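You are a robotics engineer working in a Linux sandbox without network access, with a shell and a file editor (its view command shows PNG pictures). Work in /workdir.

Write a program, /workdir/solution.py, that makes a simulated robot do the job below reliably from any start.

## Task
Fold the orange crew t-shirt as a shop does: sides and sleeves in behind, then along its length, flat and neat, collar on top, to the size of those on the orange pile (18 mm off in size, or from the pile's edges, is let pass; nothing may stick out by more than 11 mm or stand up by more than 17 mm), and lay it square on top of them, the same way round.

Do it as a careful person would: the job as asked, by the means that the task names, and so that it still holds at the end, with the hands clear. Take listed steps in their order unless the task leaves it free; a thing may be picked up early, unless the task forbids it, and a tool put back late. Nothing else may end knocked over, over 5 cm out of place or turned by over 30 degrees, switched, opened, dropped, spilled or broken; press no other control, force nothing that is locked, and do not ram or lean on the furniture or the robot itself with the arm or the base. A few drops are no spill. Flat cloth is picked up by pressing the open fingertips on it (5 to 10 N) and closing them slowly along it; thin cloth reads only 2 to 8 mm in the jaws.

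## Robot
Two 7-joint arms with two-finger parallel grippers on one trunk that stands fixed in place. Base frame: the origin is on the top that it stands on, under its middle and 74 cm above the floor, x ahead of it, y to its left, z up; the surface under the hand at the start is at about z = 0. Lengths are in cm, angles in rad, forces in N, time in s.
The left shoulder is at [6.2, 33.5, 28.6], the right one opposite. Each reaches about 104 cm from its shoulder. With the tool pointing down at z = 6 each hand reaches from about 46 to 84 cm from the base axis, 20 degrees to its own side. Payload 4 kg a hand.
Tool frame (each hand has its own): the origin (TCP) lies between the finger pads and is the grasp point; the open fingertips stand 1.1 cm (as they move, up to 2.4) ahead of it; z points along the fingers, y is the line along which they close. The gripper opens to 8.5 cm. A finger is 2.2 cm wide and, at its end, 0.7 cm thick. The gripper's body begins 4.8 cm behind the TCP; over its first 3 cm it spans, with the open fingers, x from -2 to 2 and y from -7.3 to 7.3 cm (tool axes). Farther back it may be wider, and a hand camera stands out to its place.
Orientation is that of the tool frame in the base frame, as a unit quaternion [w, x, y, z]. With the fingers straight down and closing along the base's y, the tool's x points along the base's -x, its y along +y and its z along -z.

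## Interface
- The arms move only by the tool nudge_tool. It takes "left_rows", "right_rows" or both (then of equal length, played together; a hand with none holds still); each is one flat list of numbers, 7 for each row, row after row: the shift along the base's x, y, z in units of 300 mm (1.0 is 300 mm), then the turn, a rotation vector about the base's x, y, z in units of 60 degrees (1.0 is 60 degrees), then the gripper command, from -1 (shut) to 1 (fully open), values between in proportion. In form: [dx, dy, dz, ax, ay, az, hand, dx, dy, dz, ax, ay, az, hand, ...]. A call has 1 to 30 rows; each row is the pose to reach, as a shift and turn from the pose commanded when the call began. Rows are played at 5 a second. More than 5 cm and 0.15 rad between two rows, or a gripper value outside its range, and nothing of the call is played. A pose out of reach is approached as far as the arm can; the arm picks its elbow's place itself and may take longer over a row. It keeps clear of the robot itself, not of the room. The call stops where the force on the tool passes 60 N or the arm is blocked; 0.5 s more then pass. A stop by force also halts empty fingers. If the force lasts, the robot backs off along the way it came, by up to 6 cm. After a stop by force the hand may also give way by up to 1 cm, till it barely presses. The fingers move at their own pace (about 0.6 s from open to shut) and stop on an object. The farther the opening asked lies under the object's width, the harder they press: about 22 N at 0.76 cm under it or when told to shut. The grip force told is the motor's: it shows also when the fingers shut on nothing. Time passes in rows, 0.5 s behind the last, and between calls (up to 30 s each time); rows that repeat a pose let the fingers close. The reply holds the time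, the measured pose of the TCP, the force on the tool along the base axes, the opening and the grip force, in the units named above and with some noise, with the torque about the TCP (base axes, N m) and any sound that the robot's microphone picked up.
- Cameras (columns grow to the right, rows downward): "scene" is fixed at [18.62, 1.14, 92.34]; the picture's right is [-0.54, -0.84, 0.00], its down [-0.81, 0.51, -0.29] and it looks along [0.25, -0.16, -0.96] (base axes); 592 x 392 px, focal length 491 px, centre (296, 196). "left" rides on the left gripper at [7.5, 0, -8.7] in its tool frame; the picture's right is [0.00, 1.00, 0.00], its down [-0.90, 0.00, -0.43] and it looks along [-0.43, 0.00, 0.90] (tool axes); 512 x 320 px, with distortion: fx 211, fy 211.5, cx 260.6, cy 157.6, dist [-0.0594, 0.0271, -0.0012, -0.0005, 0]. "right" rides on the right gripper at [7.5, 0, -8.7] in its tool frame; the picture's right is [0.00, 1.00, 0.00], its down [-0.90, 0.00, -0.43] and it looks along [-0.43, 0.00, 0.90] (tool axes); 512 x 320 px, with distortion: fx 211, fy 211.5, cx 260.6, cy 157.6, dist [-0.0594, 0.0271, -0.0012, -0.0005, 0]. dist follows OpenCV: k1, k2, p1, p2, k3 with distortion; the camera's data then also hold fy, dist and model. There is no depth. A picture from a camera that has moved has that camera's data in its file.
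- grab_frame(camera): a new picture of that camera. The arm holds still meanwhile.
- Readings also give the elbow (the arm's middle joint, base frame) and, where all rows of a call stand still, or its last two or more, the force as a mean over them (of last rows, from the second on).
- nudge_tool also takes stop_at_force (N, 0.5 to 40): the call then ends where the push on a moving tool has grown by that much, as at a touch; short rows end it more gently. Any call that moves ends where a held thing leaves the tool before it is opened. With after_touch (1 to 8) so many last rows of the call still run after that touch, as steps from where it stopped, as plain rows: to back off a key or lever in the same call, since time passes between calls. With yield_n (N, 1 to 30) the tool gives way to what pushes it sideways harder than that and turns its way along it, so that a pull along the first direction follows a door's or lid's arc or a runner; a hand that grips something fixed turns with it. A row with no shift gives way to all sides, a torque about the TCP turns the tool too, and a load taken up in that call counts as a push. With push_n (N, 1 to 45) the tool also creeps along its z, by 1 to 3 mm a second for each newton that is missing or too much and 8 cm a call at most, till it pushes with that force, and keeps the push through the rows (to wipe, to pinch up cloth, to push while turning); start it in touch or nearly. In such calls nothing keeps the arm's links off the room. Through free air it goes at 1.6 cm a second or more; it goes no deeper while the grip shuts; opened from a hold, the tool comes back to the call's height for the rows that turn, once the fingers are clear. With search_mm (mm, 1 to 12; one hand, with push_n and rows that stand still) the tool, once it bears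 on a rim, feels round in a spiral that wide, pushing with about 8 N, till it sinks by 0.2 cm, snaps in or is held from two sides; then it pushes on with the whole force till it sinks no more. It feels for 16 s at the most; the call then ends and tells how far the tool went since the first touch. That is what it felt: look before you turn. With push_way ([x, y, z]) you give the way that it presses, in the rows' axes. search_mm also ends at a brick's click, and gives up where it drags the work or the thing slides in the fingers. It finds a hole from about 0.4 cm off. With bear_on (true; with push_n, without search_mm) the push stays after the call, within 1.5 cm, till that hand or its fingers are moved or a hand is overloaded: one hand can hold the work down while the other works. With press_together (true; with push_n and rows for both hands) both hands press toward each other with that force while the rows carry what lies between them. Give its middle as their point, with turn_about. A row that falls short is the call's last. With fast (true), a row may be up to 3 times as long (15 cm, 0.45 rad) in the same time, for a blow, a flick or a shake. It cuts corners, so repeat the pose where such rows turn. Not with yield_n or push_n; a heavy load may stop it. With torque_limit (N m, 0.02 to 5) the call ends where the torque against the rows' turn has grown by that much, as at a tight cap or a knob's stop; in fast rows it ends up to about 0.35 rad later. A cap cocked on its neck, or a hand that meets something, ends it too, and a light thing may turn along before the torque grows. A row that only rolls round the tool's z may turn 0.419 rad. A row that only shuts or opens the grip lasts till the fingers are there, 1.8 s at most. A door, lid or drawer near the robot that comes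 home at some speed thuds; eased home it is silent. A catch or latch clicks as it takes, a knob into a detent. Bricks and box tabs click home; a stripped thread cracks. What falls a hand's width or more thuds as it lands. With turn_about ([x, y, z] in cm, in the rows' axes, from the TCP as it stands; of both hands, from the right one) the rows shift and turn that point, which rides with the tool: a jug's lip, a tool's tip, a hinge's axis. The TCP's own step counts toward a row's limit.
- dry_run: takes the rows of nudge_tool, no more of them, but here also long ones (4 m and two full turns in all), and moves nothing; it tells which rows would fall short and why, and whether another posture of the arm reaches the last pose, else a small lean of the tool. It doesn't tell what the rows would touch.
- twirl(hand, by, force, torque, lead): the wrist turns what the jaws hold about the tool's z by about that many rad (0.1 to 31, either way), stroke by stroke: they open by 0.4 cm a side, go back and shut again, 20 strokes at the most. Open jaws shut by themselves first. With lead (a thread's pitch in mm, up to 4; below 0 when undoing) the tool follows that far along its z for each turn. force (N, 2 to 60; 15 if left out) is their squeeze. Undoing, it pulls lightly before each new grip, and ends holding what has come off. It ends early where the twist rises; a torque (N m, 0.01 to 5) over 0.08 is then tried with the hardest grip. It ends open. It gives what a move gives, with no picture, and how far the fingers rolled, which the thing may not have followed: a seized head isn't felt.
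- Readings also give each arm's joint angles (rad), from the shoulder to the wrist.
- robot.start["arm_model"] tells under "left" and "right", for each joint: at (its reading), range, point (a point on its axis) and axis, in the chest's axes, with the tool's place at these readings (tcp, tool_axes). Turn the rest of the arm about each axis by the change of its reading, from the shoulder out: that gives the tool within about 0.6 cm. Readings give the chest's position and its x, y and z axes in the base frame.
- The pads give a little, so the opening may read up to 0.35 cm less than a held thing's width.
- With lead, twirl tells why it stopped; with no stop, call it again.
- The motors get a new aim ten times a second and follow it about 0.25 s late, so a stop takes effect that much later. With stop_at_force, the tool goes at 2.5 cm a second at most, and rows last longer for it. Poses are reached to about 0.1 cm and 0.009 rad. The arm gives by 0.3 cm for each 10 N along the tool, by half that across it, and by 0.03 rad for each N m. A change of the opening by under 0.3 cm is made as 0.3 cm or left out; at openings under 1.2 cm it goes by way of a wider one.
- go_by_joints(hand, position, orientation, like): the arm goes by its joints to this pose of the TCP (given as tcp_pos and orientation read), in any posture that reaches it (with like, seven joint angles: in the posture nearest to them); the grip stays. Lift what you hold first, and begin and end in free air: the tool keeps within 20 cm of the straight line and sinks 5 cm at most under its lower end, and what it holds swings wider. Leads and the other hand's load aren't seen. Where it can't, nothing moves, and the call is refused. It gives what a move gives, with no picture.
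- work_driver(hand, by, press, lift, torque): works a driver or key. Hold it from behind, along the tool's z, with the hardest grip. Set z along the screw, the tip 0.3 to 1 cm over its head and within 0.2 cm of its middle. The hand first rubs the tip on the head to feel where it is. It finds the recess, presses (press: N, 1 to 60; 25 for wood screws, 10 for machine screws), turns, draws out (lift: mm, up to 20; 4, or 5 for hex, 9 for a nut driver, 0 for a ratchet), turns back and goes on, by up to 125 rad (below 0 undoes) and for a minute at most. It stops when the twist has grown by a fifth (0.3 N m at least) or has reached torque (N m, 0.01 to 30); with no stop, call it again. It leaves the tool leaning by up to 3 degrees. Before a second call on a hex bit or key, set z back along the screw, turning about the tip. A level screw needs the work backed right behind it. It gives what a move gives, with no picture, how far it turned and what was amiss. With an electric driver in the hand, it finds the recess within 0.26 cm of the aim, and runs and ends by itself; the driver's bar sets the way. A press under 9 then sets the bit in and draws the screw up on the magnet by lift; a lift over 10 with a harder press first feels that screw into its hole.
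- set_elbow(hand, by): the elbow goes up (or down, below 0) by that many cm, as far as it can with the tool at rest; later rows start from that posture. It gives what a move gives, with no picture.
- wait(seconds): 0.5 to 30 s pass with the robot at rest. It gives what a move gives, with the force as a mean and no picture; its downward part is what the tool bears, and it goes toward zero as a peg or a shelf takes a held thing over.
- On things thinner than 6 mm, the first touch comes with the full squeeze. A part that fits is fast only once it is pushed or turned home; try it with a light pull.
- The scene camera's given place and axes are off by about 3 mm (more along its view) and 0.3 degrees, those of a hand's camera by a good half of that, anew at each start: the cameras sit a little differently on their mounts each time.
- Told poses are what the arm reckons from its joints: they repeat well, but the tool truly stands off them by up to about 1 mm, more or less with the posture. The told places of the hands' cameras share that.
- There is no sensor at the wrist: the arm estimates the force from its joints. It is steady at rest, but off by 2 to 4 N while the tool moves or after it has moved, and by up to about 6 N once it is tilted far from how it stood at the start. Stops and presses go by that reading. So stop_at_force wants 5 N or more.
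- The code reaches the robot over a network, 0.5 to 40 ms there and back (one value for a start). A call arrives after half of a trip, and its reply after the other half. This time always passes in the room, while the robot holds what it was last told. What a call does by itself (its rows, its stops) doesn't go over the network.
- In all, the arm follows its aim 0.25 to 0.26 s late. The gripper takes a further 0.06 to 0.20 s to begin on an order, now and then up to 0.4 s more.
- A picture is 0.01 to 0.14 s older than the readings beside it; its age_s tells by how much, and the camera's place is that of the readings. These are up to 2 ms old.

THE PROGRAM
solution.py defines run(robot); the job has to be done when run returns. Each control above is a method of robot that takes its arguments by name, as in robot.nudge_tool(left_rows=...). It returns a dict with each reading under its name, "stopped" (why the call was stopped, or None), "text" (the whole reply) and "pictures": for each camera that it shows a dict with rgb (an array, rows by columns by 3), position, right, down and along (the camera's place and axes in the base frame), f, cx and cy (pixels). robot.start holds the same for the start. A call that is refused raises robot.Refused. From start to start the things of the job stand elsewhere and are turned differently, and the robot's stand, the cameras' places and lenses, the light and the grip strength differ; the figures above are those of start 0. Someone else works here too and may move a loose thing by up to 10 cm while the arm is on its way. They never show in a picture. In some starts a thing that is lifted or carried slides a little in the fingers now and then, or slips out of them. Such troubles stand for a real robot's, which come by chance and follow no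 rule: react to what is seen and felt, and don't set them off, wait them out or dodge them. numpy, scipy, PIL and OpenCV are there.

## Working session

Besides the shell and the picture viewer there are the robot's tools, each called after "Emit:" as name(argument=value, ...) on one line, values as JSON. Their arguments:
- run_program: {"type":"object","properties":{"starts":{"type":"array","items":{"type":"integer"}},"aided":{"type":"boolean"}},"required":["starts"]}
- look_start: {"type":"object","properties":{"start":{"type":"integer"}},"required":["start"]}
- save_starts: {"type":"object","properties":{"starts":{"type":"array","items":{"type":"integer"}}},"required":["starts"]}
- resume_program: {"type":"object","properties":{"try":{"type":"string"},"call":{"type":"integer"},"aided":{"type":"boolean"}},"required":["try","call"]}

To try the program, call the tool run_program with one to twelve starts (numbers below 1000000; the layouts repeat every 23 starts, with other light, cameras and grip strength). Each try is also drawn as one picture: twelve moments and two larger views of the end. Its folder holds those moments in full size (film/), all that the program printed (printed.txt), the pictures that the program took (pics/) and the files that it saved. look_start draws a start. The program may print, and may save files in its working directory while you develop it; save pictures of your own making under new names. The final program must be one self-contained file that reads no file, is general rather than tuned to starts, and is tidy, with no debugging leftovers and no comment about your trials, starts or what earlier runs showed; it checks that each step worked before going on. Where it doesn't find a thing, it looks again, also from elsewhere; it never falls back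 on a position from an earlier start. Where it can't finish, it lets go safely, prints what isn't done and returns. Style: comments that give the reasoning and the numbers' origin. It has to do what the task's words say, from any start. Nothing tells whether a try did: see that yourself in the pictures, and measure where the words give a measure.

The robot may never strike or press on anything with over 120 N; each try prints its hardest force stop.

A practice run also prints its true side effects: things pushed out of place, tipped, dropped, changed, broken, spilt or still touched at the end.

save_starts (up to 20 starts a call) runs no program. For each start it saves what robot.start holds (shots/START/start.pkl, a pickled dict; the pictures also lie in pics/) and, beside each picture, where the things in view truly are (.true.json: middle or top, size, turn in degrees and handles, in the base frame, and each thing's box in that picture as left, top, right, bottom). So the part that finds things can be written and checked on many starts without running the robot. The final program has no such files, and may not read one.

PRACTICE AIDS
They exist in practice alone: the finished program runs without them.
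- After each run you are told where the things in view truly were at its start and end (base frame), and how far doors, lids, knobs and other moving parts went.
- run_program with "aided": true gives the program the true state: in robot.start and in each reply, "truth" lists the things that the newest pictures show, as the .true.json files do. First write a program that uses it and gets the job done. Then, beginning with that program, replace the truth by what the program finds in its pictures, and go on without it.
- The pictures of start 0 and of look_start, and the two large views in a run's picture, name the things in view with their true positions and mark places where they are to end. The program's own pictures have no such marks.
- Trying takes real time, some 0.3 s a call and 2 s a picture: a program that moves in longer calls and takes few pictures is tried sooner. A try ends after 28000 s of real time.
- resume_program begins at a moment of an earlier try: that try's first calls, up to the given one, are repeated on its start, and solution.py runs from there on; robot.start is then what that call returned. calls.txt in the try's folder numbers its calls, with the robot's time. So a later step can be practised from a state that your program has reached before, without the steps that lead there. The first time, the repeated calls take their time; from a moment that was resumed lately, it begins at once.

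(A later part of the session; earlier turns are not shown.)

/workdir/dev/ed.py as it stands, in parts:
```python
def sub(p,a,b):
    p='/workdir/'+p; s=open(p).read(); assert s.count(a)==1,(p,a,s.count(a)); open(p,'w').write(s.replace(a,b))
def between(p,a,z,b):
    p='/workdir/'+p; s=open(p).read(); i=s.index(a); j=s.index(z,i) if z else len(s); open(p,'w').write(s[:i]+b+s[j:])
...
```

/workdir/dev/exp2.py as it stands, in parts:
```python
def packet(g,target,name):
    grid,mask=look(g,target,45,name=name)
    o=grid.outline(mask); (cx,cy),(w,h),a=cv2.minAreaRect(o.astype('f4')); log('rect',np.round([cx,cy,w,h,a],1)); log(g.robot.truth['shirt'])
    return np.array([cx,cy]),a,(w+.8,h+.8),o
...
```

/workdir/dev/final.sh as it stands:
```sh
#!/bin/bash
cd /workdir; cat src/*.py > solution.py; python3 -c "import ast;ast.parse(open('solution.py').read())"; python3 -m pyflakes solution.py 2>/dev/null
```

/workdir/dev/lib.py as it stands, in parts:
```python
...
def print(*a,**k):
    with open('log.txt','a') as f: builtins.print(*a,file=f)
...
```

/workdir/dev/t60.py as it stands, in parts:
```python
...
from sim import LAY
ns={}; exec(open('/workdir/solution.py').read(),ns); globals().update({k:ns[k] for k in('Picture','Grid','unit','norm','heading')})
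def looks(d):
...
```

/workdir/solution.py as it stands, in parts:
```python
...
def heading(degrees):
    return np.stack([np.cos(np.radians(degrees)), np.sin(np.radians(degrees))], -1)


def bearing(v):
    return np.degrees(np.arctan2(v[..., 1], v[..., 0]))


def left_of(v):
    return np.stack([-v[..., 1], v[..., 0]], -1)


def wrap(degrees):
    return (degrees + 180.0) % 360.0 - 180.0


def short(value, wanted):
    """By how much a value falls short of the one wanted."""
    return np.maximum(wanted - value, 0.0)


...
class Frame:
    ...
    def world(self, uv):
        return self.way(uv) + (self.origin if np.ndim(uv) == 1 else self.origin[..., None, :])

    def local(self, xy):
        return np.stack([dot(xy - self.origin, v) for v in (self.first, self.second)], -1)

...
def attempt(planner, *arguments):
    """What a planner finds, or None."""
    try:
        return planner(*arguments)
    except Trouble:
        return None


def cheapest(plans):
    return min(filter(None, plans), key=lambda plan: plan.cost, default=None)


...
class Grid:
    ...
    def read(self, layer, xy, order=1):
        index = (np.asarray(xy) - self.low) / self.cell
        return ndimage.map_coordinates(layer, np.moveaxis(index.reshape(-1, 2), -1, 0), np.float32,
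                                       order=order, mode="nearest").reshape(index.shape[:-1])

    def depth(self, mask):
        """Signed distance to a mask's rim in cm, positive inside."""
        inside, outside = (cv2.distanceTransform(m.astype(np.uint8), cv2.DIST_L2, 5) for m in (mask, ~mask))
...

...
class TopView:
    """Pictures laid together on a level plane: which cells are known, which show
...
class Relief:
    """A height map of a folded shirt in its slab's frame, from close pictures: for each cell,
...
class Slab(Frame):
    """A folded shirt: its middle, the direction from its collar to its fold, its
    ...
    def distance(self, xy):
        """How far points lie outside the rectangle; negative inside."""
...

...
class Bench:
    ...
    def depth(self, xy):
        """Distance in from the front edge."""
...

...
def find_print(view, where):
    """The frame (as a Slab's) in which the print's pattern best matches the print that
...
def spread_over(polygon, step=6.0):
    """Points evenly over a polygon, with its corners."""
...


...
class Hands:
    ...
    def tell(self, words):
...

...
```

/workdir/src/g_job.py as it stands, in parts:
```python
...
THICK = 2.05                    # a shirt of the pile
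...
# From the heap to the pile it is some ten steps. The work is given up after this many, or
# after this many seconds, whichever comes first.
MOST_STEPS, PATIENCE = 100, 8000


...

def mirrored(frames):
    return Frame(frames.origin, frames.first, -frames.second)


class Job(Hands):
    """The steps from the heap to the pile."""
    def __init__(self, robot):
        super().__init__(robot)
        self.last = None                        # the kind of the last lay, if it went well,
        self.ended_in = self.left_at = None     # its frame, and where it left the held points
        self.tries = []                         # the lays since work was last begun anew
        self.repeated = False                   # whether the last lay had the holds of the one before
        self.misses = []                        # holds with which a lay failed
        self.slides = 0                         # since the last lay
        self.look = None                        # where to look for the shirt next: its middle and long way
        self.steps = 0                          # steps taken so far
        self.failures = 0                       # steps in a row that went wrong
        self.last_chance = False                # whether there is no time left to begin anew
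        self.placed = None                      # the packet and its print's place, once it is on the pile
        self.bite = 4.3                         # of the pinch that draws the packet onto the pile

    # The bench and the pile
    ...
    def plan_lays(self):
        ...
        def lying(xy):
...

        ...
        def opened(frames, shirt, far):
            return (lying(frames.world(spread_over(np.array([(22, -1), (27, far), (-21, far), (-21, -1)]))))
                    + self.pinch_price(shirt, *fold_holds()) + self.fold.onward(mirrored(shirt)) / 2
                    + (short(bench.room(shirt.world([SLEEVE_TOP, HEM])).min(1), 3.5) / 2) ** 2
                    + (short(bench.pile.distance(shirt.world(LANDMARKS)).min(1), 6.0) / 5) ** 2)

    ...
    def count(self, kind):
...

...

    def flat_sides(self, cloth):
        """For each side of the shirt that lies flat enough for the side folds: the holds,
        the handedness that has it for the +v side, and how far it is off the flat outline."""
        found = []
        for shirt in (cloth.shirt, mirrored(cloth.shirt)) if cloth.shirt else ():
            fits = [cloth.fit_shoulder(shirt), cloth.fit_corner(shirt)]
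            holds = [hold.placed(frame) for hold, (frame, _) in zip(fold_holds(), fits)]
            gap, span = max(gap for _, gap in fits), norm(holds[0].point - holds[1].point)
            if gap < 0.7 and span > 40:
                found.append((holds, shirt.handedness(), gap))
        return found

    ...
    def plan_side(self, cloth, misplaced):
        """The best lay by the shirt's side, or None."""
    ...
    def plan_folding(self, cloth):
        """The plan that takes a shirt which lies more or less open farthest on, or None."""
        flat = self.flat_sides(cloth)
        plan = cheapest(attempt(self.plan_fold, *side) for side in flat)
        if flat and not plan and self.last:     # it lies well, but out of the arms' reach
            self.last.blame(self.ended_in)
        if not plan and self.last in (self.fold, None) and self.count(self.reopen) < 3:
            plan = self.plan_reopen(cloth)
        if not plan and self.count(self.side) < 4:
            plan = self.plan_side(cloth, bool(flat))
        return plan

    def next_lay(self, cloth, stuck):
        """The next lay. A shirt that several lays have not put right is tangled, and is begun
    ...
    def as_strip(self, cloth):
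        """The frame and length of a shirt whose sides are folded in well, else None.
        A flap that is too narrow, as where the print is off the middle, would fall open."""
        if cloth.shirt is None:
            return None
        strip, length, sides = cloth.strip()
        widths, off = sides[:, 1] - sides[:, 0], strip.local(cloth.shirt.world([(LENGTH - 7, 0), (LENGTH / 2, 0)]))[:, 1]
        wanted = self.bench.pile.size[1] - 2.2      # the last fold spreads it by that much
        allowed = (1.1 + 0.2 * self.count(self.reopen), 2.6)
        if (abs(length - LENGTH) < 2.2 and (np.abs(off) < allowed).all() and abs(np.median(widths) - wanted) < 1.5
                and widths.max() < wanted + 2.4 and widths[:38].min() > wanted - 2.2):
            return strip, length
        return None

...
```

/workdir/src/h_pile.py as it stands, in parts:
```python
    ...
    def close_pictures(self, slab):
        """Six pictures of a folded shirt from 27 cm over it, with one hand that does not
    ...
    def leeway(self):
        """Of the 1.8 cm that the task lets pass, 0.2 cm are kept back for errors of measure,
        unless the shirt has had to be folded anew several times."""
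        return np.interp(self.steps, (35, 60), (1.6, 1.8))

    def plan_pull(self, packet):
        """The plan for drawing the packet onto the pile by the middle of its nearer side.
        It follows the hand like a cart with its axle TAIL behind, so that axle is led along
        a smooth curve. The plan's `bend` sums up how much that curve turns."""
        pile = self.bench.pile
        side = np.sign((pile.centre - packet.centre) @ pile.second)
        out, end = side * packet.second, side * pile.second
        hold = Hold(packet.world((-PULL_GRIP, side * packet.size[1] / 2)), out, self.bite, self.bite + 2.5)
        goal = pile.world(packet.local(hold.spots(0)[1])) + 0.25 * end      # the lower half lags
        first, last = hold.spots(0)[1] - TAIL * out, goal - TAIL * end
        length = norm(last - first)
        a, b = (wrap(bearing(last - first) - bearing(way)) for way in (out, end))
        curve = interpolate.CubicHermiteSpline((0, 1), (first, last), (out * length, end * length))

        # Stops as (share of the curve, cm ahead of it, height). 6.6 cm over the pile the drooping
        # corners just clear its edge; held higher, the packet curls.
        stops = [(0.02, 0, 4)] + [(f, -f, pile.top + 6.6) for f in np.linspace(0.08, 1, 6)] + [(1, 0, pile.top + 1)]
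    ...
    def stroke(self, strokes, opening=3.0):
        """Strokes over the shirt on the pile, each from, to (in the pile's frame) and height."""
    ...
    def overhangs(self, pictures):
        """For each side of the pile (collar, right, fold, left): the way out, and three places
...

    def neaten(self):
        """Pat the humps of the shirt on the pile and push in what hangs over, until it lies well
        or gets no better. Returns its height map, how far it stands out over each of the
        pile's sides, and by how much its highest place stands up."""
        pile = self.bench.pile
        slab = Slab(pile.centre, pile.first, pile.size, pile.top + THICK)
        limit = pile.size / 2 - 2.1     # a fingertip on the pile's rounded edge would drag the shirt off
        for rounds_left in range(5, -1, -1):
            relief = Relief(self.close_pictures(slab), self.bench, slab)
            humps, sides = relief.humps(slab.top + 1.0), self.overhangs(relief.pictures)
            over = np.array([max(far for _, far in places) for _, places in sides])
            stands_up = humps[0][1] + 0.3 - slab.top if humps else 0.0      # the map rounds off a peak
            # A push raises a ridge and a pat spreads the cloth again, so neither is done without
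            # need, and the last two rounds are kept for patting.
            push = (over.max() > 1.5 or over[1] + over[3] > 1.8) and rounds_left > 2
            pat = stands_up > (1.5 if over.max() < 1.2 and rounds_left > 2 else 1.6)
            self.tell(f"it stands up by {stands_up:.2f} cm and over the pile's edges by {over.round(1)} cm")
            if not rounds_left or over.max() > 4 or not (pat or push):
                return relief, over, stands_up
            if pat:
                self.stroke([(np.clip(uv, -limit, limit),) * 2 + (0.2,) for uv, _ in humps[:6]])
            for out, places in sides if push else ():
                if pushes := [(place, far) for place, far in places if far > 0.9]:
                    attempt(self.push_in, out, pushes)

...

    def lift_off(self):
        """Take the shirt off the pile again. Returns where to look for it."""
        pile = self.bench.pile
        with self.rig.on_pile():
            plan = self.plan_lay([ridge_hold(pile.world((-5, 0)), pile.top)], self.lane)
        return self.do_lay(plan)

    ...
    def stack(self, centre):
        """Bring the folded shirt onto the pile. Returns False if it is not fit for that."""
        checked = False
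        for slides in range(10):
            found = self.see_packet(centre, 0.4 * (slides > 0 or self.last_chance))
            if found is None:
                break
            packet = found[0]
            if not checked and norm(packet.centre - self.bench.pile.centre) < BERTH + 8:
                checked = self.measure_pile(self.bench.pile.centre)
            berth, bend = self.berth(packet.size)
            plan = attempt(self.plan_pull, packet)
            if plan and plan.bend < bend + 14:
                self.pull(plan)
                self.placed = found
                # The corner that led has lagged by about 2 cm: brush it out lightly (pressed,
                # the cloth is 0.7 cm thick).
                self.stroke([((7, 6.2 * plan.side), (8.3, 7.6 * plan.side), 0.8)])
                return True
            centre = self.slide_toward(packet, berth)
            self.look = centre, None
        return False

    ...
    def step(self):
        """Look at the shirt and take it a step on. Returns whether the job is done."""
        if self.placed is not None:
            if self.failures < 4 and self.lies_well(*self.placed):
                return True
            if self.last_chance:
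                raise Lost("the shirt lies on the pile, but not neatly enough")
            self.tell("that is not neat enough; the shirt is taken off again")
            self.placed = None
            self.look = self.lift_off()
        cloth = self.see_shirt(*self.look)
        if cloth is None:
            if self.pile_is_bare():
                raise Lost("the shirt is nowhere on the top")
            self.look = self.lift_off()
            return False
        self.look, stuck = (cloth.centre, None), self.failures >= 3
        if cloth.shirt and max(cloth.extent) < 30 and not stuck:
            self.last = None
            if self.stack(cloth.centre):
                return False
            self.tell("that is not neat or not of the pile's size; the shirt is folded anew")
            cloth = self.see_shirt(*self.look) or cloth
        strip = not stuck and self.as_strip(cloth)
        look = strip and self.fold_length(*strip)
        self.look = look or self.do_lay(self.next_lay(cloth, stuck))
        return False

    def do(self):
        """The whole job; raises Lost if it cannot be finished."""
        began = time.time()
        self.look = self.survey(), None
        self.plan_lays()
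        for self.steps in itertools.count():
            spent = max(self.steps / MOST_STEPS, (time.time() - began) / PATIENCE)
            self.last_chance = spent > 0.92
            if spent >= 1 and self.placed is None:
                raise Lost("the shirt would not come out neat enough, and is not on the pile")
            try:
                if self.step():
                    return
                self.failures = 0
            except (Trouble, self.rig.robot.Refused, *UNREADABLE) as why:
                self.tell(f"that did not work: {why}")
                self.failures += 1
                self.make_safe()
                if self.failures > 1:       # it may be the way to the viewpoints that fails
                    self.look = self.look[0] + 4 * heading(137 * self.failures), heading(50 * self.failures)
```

```bash
cd /workdir; cat > /tmp/e1.py <<'E'
import sys; sys.path.insert(0,'dev'); from ed import *
H='src/h_pile.py'; G='src/g_job.py'
between(H,'    def neaten(self):','    def lift_off(self):','''    def pats(self, humps, sides, right, left):
        """Where to pat the shirt: on its humps, and so that it ends in the pile's middle. A pat
        near a side draws cloth into its dent, so that the whole shirt creeps toward that side
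        by 0.3 to 0.5 cm. `right` and `left` are by how much its sides lie beyond the pile's."""
        half = self.bench.pile.size / 2
        spots = [np.clip(uv, 2.1 - half, half - 2.1) for uv, _ in humps[:6]]
        drift = (left - right) / 2 + 0.3 * sum(np.sign(v) for _, v in spots if abs(v) > half[1] - 4)
        out, places = sides[3 if drift > 0 else 1]
        v = -out[1] * (half[1] - 1.4 + min(right if drift > 0 else left, 0.0))
        excess = np.array([far for _, far in places]) + (0, 0.3, 0)
        for i in range(min(int(abs(drift) / 0.4), 4)):      # across from where it stands out most
            k = excess.argmax()
            excess[k] -= 0.6
            spots.append(np.array([0.7 * places[k][0][0] + (-1) ** i, v]))
        return spots

    def neaten(self, side):
        """Pat the shirt on the pile and push in what hangs over, until it lies well or gets no
        better; it was drawn toward `side`. Returns its pictures, how far each of its edges lies
        beyond the pile's, and by how much its highest place stands up."""
        pile = self.bench.pile
        slab = Slab(pile.centre, pile.first, pile.size, pile.top + THICK)
        for done in range(8):
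            relief = Relief(self.close_pictures(slab), self.bench, slab)
            humps, sides = relief.humps(slab.top + 1.0), self.overhangs(relief.pictures)
            stands_up = humps[0][1] + 0.3 - slab.top if humps else 0.0      # the map rounds off a peak
            # Where a side stands out, the outline shows that; where it falls short, the height.
            off = np.array([max(far for _, far in places) for _, places in sides])
            off[1::2] = beyond(off[1::2], relief.sides(pile.top + 1.0), pile.size[1])
            collar, right, fold, left = off
            self.tell(f"it stands up by {stands_up:.2f} cm; collar, right, fold and left stand out by {off.round(1)} cm")
            if not done and not self.failures:      # the next pull, if one is needed, allows for this
                self.lag = np.clip(self.lag + 0.3 * side * (right - left), -0.2, 1.3)
            # A push raises a ridge and a pat spreads the cloth again, so neither is done without
            # need, and the last rounds are kept for patting.
            early = done < 4
            push = early and (max(collar, fold) > 1.5 or right + left > 1.9)
            pat = stands_up > (1.5 if early and off.max() < 1.2 else 1.6)
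            lopsided = max(abs(right), abs(left)) > (1.3 if early else 1.5)
            spots = self.pats(humps if pat else [], sides, right, left) if pat or lopsided else []
            if done == 7 or off.max() > 4 or not (spots or push):
                return relief.pictures, off, stands_up
            if spots:
                self.stroke([(uv, uv, 0.2) for uv in spots])
            for out, places in sides if push else ():
                if pushes := [(place, far) for place, far in places if far > 0.9]:
                    attempt(self.push_in, out, pushes)

    def lies_well(self, packet, print_place, side):
        """Whether the shirt lies flat and square on the pile. Where an end falls short, the
        print's place shows that; the pull has drawn the fold's end 0.7 cm nearer to the print."""
        pile = self.bench.pile
        pictures, off, stands_up = self.neaten(side)
        view = TopView(pictures, self.bench, pile.centre, 22, pile.top + 2.0)
        marks, match = find_print(view, pile.distance(view.grid.xy) < 3)
        shift, turn = pile.local(marks.origin)[0] - print_place[0], wrap(bearing(marks.first) - bearing(pile.first))
        off[::2] = beyond(off[::2], packet.size[0] / 2 + np.array([-shift, shift - 0.7]), pile.size[0])
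        self.tell(f"its edges are {off.round(1)} cm off, its print {turn:.0f} degrees")
        # Each side is measured where it reaches farthest, which overstates the width by 0.4 cm.
        return (match > 0.8 and abs(turn) < 10 and stands_up < min(self.leeway(), 1.7)
                and max(*np.abs(off), abs(off[1] + off[3] - 0.4)) < self.leeway())

''')
sub(H,'+ 0.25 * end      # the lower half lags','+ self.lag * end')
sub(H,'self.placed = found','self.placed = *found, plan.side')
sub(H,'''        unless the shirt has had to be folded anew several times."""
        return np.interp(self.steps, (35, 60), (1.6, 1.8))''','''        until there is little time left for folding the shirt anew."""
        return np.interp(self.spent, (0.5, 0.85), (1.6, 1.8))''')
sub(H,'''        for self.steps in itertools.count():
            spent = max(self.steps / MOST_STEPS, (time.time() - began) / PATIENCE)
            self.last_chance = spent > 0.92
            if spent >= 1 and''','''        for steps in itertools.count():
            self.spent = max(steps / MOST_STEPS, (time.time() - began) / PATIENCE)
            if self.spent >= 1 and''')
sub(H,'0.4 * (slides > 0 or self.last_chance)','0.4 * (slides > 0 or self.spent > LAST_CHANCE)')
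sub(H,'            if self.last_chance:','            if self.spent > LAST_CHANCE:')
sub(G,'''        self.steps = 0                          # steps taken so far
''','''        self.spent = 0.0                        # the share of the steps or of the time that is used up
''')
sub(G,'''        self.last_chance = False                # whether there is no time left to begin anew
        self.placed = None                      # the packet and its print's place, once it is on the pile
        self.bite = 4.3                         # of the pinch that draws the packet onto the pile
''','''        self.placed = None                      # what lies_well needs, once the packet is on the pile
        self.bite = 4.3                         # of the pinch that draws the packet onto the pile
        self.lag = 0.45                         # by how much the packet stays behind the hand in that pull
''')
sub(G,'''# after this many seconds, whichever comes first.
MOST_STEPS, PATIENCE = 100, 8000
''','''# after this many seconds, whichever comes first. Beyond the share LAST_CHANCE of either, a
# shirt that lies on the pile is not taken off again.
MOST_STEPS, PATIENCE = 100, 7400
LAST_CHANCE = 0.92
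''')
sub(G,'''def mirrored(frames):''','''def beyond(overhangs, reaches, size):
    """How far two opposite edges of the shirt lie beyond the pile's. Pile and shirt have one
    colour, so an overhang of nearly none may hide an edge that falls short; then it is judged
    by how far the shirt reaches from the pile's middle."""
    return np.where(overhangs > 0.4, overhangs, np.minimum(np.array(reaches) - size / 2, overhangs))


def mirrored(frames):''')
sub(G,'''            return (lying(frames.world(spread_over(np.array([(22, -1), (27, far), (-21, far), (-21, -1)]))))
''','''            # Beyond the top's edge the far side cannot go under; it would hang, and pull the rest down.
            return (lying(frames.world(spread_over(np.array([(22, -1), (27, far), (-21, far), (-21, -1)]))))
                    + (short(bench.depth(frames.world((0, far))), -1.0) / 2) ** 2
''')
sub(G,'def flat_sides(self, cloth):','def flat_sides(self, cloth, lenience=0.0):')
sub(G,'if gap < 0.7 and span > 40:','if gap < 0.7 + lenience and span > 40 - 4 * lenience:')
sub(G,'''            plan = self.plan_side(cloth, bool(flat))
        return plan''','''            plan = self.plan_side(cloth, bool(flat))
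        if not plan and not flat and self.last is self.side:        # nearly flat is better than beginning anew
            plan = cheapest(attempt(self.plan_fold, *side) for side in self.flat_sides(cloth, 0.5))
        return plan''')
sub(G,'wanted = self.bench.pile.size[1] - 2.2 ','wanted = self.bench.pile.size[1] - 2.6 ')
sub(G,'widths.max() < wanted + 2.4 and','widths.max() < wanted + 2.7 and')
E
cat dev/ed.py; python3 /tmp/e1.py && bash dev/final.sh; grep -n "last_chance\|self.steps\|beyond" solution.py dev/hooks.py | cut -c1-170; grep -n "placed\|lies_well\|neaten" dev/hooks.py | cut -c1-200; cd dev; export OMP_NUM_THREADS=1; time python3 sim2.py 13 | cut -c1-170
```

```text
def sub(p,a,b):
    p='/workdir/'+p; s=open(p).read(); assert s.count(a)==1,(p,a,s.count(a)); open(p,'w').write(s.replace(a,b))
def between(p,a,z,b):
    p='/workdir/'+p; s=open(p).read(); i=s.index(a); j=s.index(z,i) if z else len(s); open(p,'w').write(s[:i]+b+s[j:])
A,B,C,D,E,F,G=('src/'+n+'.py' for n in('a_base','b_rig','c_see','d_bench','e_shirt','f_hands','g_job'))
solution.py:880:        self.steps = []
solution.py:904:        """The front edge is the longest straight line with the redder floor beyond it."""
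solution.py:911:            self.steps.append(np.c_[grid.xy[steep], slope[steep]])
solution.py:912:        steps = np.concatenate(self.steps)
solution.py:1174:        very tip the chest may pleat, so a point 9.5 cm beyond it is better; but only where
solution.py:1188:                beyond, neck = ((tip + way * int(far / self.STEP)) % count for far in (9.5, 22))
solution.py:1191:                       norm(frame.local(rim[tip]) - TIP) / 4, norm(frame.local(rim[beyond]) - SLEEVE_TOP) / 4,
solution.py:1193:                options.append((norm(np.array(off)), tip, beyond, neck, hem))
solution.py:1194:            for unlike, tip, beyond, neck, hem in sorted(options)[:1]:
solution.py:1196:                found += [(unlike, (beyond, hem)), (unlike + 0.6, (tip, hem))] if shoulder_open else [(unlike, (tip, hem))]
solution.py:1506:        at about `span`: beyond that its pull grows by 1 to 2 N for each cm."""
solution.py:1763:    of them; they must go 23 cm beyond where it stays, or it is left rolled under."""
solution.py:1788:def beyond(overhangs, reaches, size):
solution.py:1789:    """How far two opposite edges of the shirt lie beyond the pile's. Pile and shirt have one
solution.py:1898:        bench, beyond = self.bench, tuck_travel(lead) + 3 - LENGTH / 2
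solution.py:1899:        uv = along_rim(STRIP - (STRIP[:, :1] == 0) * [beyond, 0], 4.0)
solution.py:1901:        depth = bench.depth(xy) + np.interp(uv[:, 0], (-beyond, 10 - beyond, 35, LENGTH), (2, 0, 0, 5))
solution.py:2140:        middle, best = length / 2 + 0.8, None       # so that the collar ends on the hem, not beyond it
solution.py:2396:        by 0.3 to 0.5 cm. `right` and `left` are by how much its sides lie beyond the pile's."""
solution.py:2412:        beyond the pile's, and by how much its highest place stands up."""
solution.py:2421:            off[1::2] = beyond(off[1::2], relief.sides(pile.top + 1.0), pile.size[1])
solution.py:2449:        off[::2] = beyond(off[::2], packet.size[0] / 2 + np.array([-shift, shift - 0.7]), pile.size[0])
== 13 114s
   22 s: drawing the shirt out by one point
   52 s: spreading the shirt by opposite corners
   84 s: spreading the shirt by one side
  116 s: spreading the shirt by one side
  146 s: folding the sides in
  181 s: sliding the shirt
  206 s: folding the shirt along its length
  245 s: folded, it measures [24. 21.] cm; the pile [24.5 21.7] cm
  247 s: sliding the shirt
  269 s: folded, it measures [24. 21.] cm; the pile [24.5 21.7] cm
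  269 s: sliding the shirt
  286 s: folded, it measures [24. 21.] cm; the pile [24.5 21.7] cm
  286 s: drawing the shirt onto the pile
  306 s: stroke [array([-1.,  0.]), array([ 0.8, -0.6])]
  315 s: it stands up by 2.15 cm; collar, right, fold and left stand out by [0.1 1.7 0.  1.7] cm
  326 s: stroke [array([ 1., -0.]), array([ 0.8, -0.6])]
  349 s: push
  372 s: push
  380 s: it stands up by 2.15 cm; collar, right, fold and left stand out by [ 0.  -0.3  0.  -0.3] cm
  390 s: stroke [array([ 1., -0.]), array([ 0.8, -0.6])]
  397 s: it stands up by 0.00 cm; collar, right, fold and left stand out by [ 0.  -0.3  0.1 -0.3] cm
  397 s: its edges are [-0.2 -0.3 -0.9 -0.3] cm off, its print -0 degrees
  397 s: done: the shirt lies folded on the pile
real	1m54.240s
user	1m52.923s
sys	0m0.615s
```

```bash
cd /workdir; sed -i 's/def beyond(overhangs/def edge_errors(overhangs/; s/100, 7400/100, 7700/' src/g_job.py; sed -i 's/= beyond(off/= edge_errors(off/' src/h_pile.py; bash dev/final.sh; python3 - <<'E'
ns={}; exec(open('/workdir/solution.py').read(),ns); globals().update(ns)
class B: pile=Slab((0,0),heading(0),(24.4,21.5),4.1)
class J: bench=B
def sides(r,l):
    P=B.pile; f=[]
    for out,v in zip(np.array([(-1,0),(0,-1),(1,0),(0,1)],float),([0]*3,r,[0]*3,l)):
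        half,third=abs(out@P.size)/2,abs(left_of(out)@P.size)/3
        f.append((out,[(out*half+left_of(out)*k*(third-.3),v[k+1]) for k in(-1,0,1)]))
    return f
for h,r,l,R,L in [([],[2.1,1.5,.9],[0,0,0],2.1,-.5),([(np.array([5,-10.]),8),(np.array([0,-9.]),8)],[.3,.2,.1],[0,0,0],.3,.1),([],[0,0,0],[1,1.5,1.5],-1.4,1.5)]:
    print(np.round(Job.pats(J,h,sides(r,l),R,L),1).tolist())
print(edge_errors(np.array([.1,1.]),(10.,11.),21.5))
E
python3 -m pyflakes solution.py 2>/dev/null | head; grep -n "PATIENCE =" solution.py; cp solution.py old/solution_F2.py; cp -r src old/src_F2
```

```text
[[-4.5, 8.8], [-1.0, 8.8], [-4.5, 8.8]]
[[5.0, -8.6], [0.0, -8.6], [1.0, 9.4]]
[[1.0, -8.0], [-6.5, -8.0], [1.0, -8.0]]
[-0.75  1.  ]
1749:MOST_STEPS, PATIENCE = 100, 7700
```

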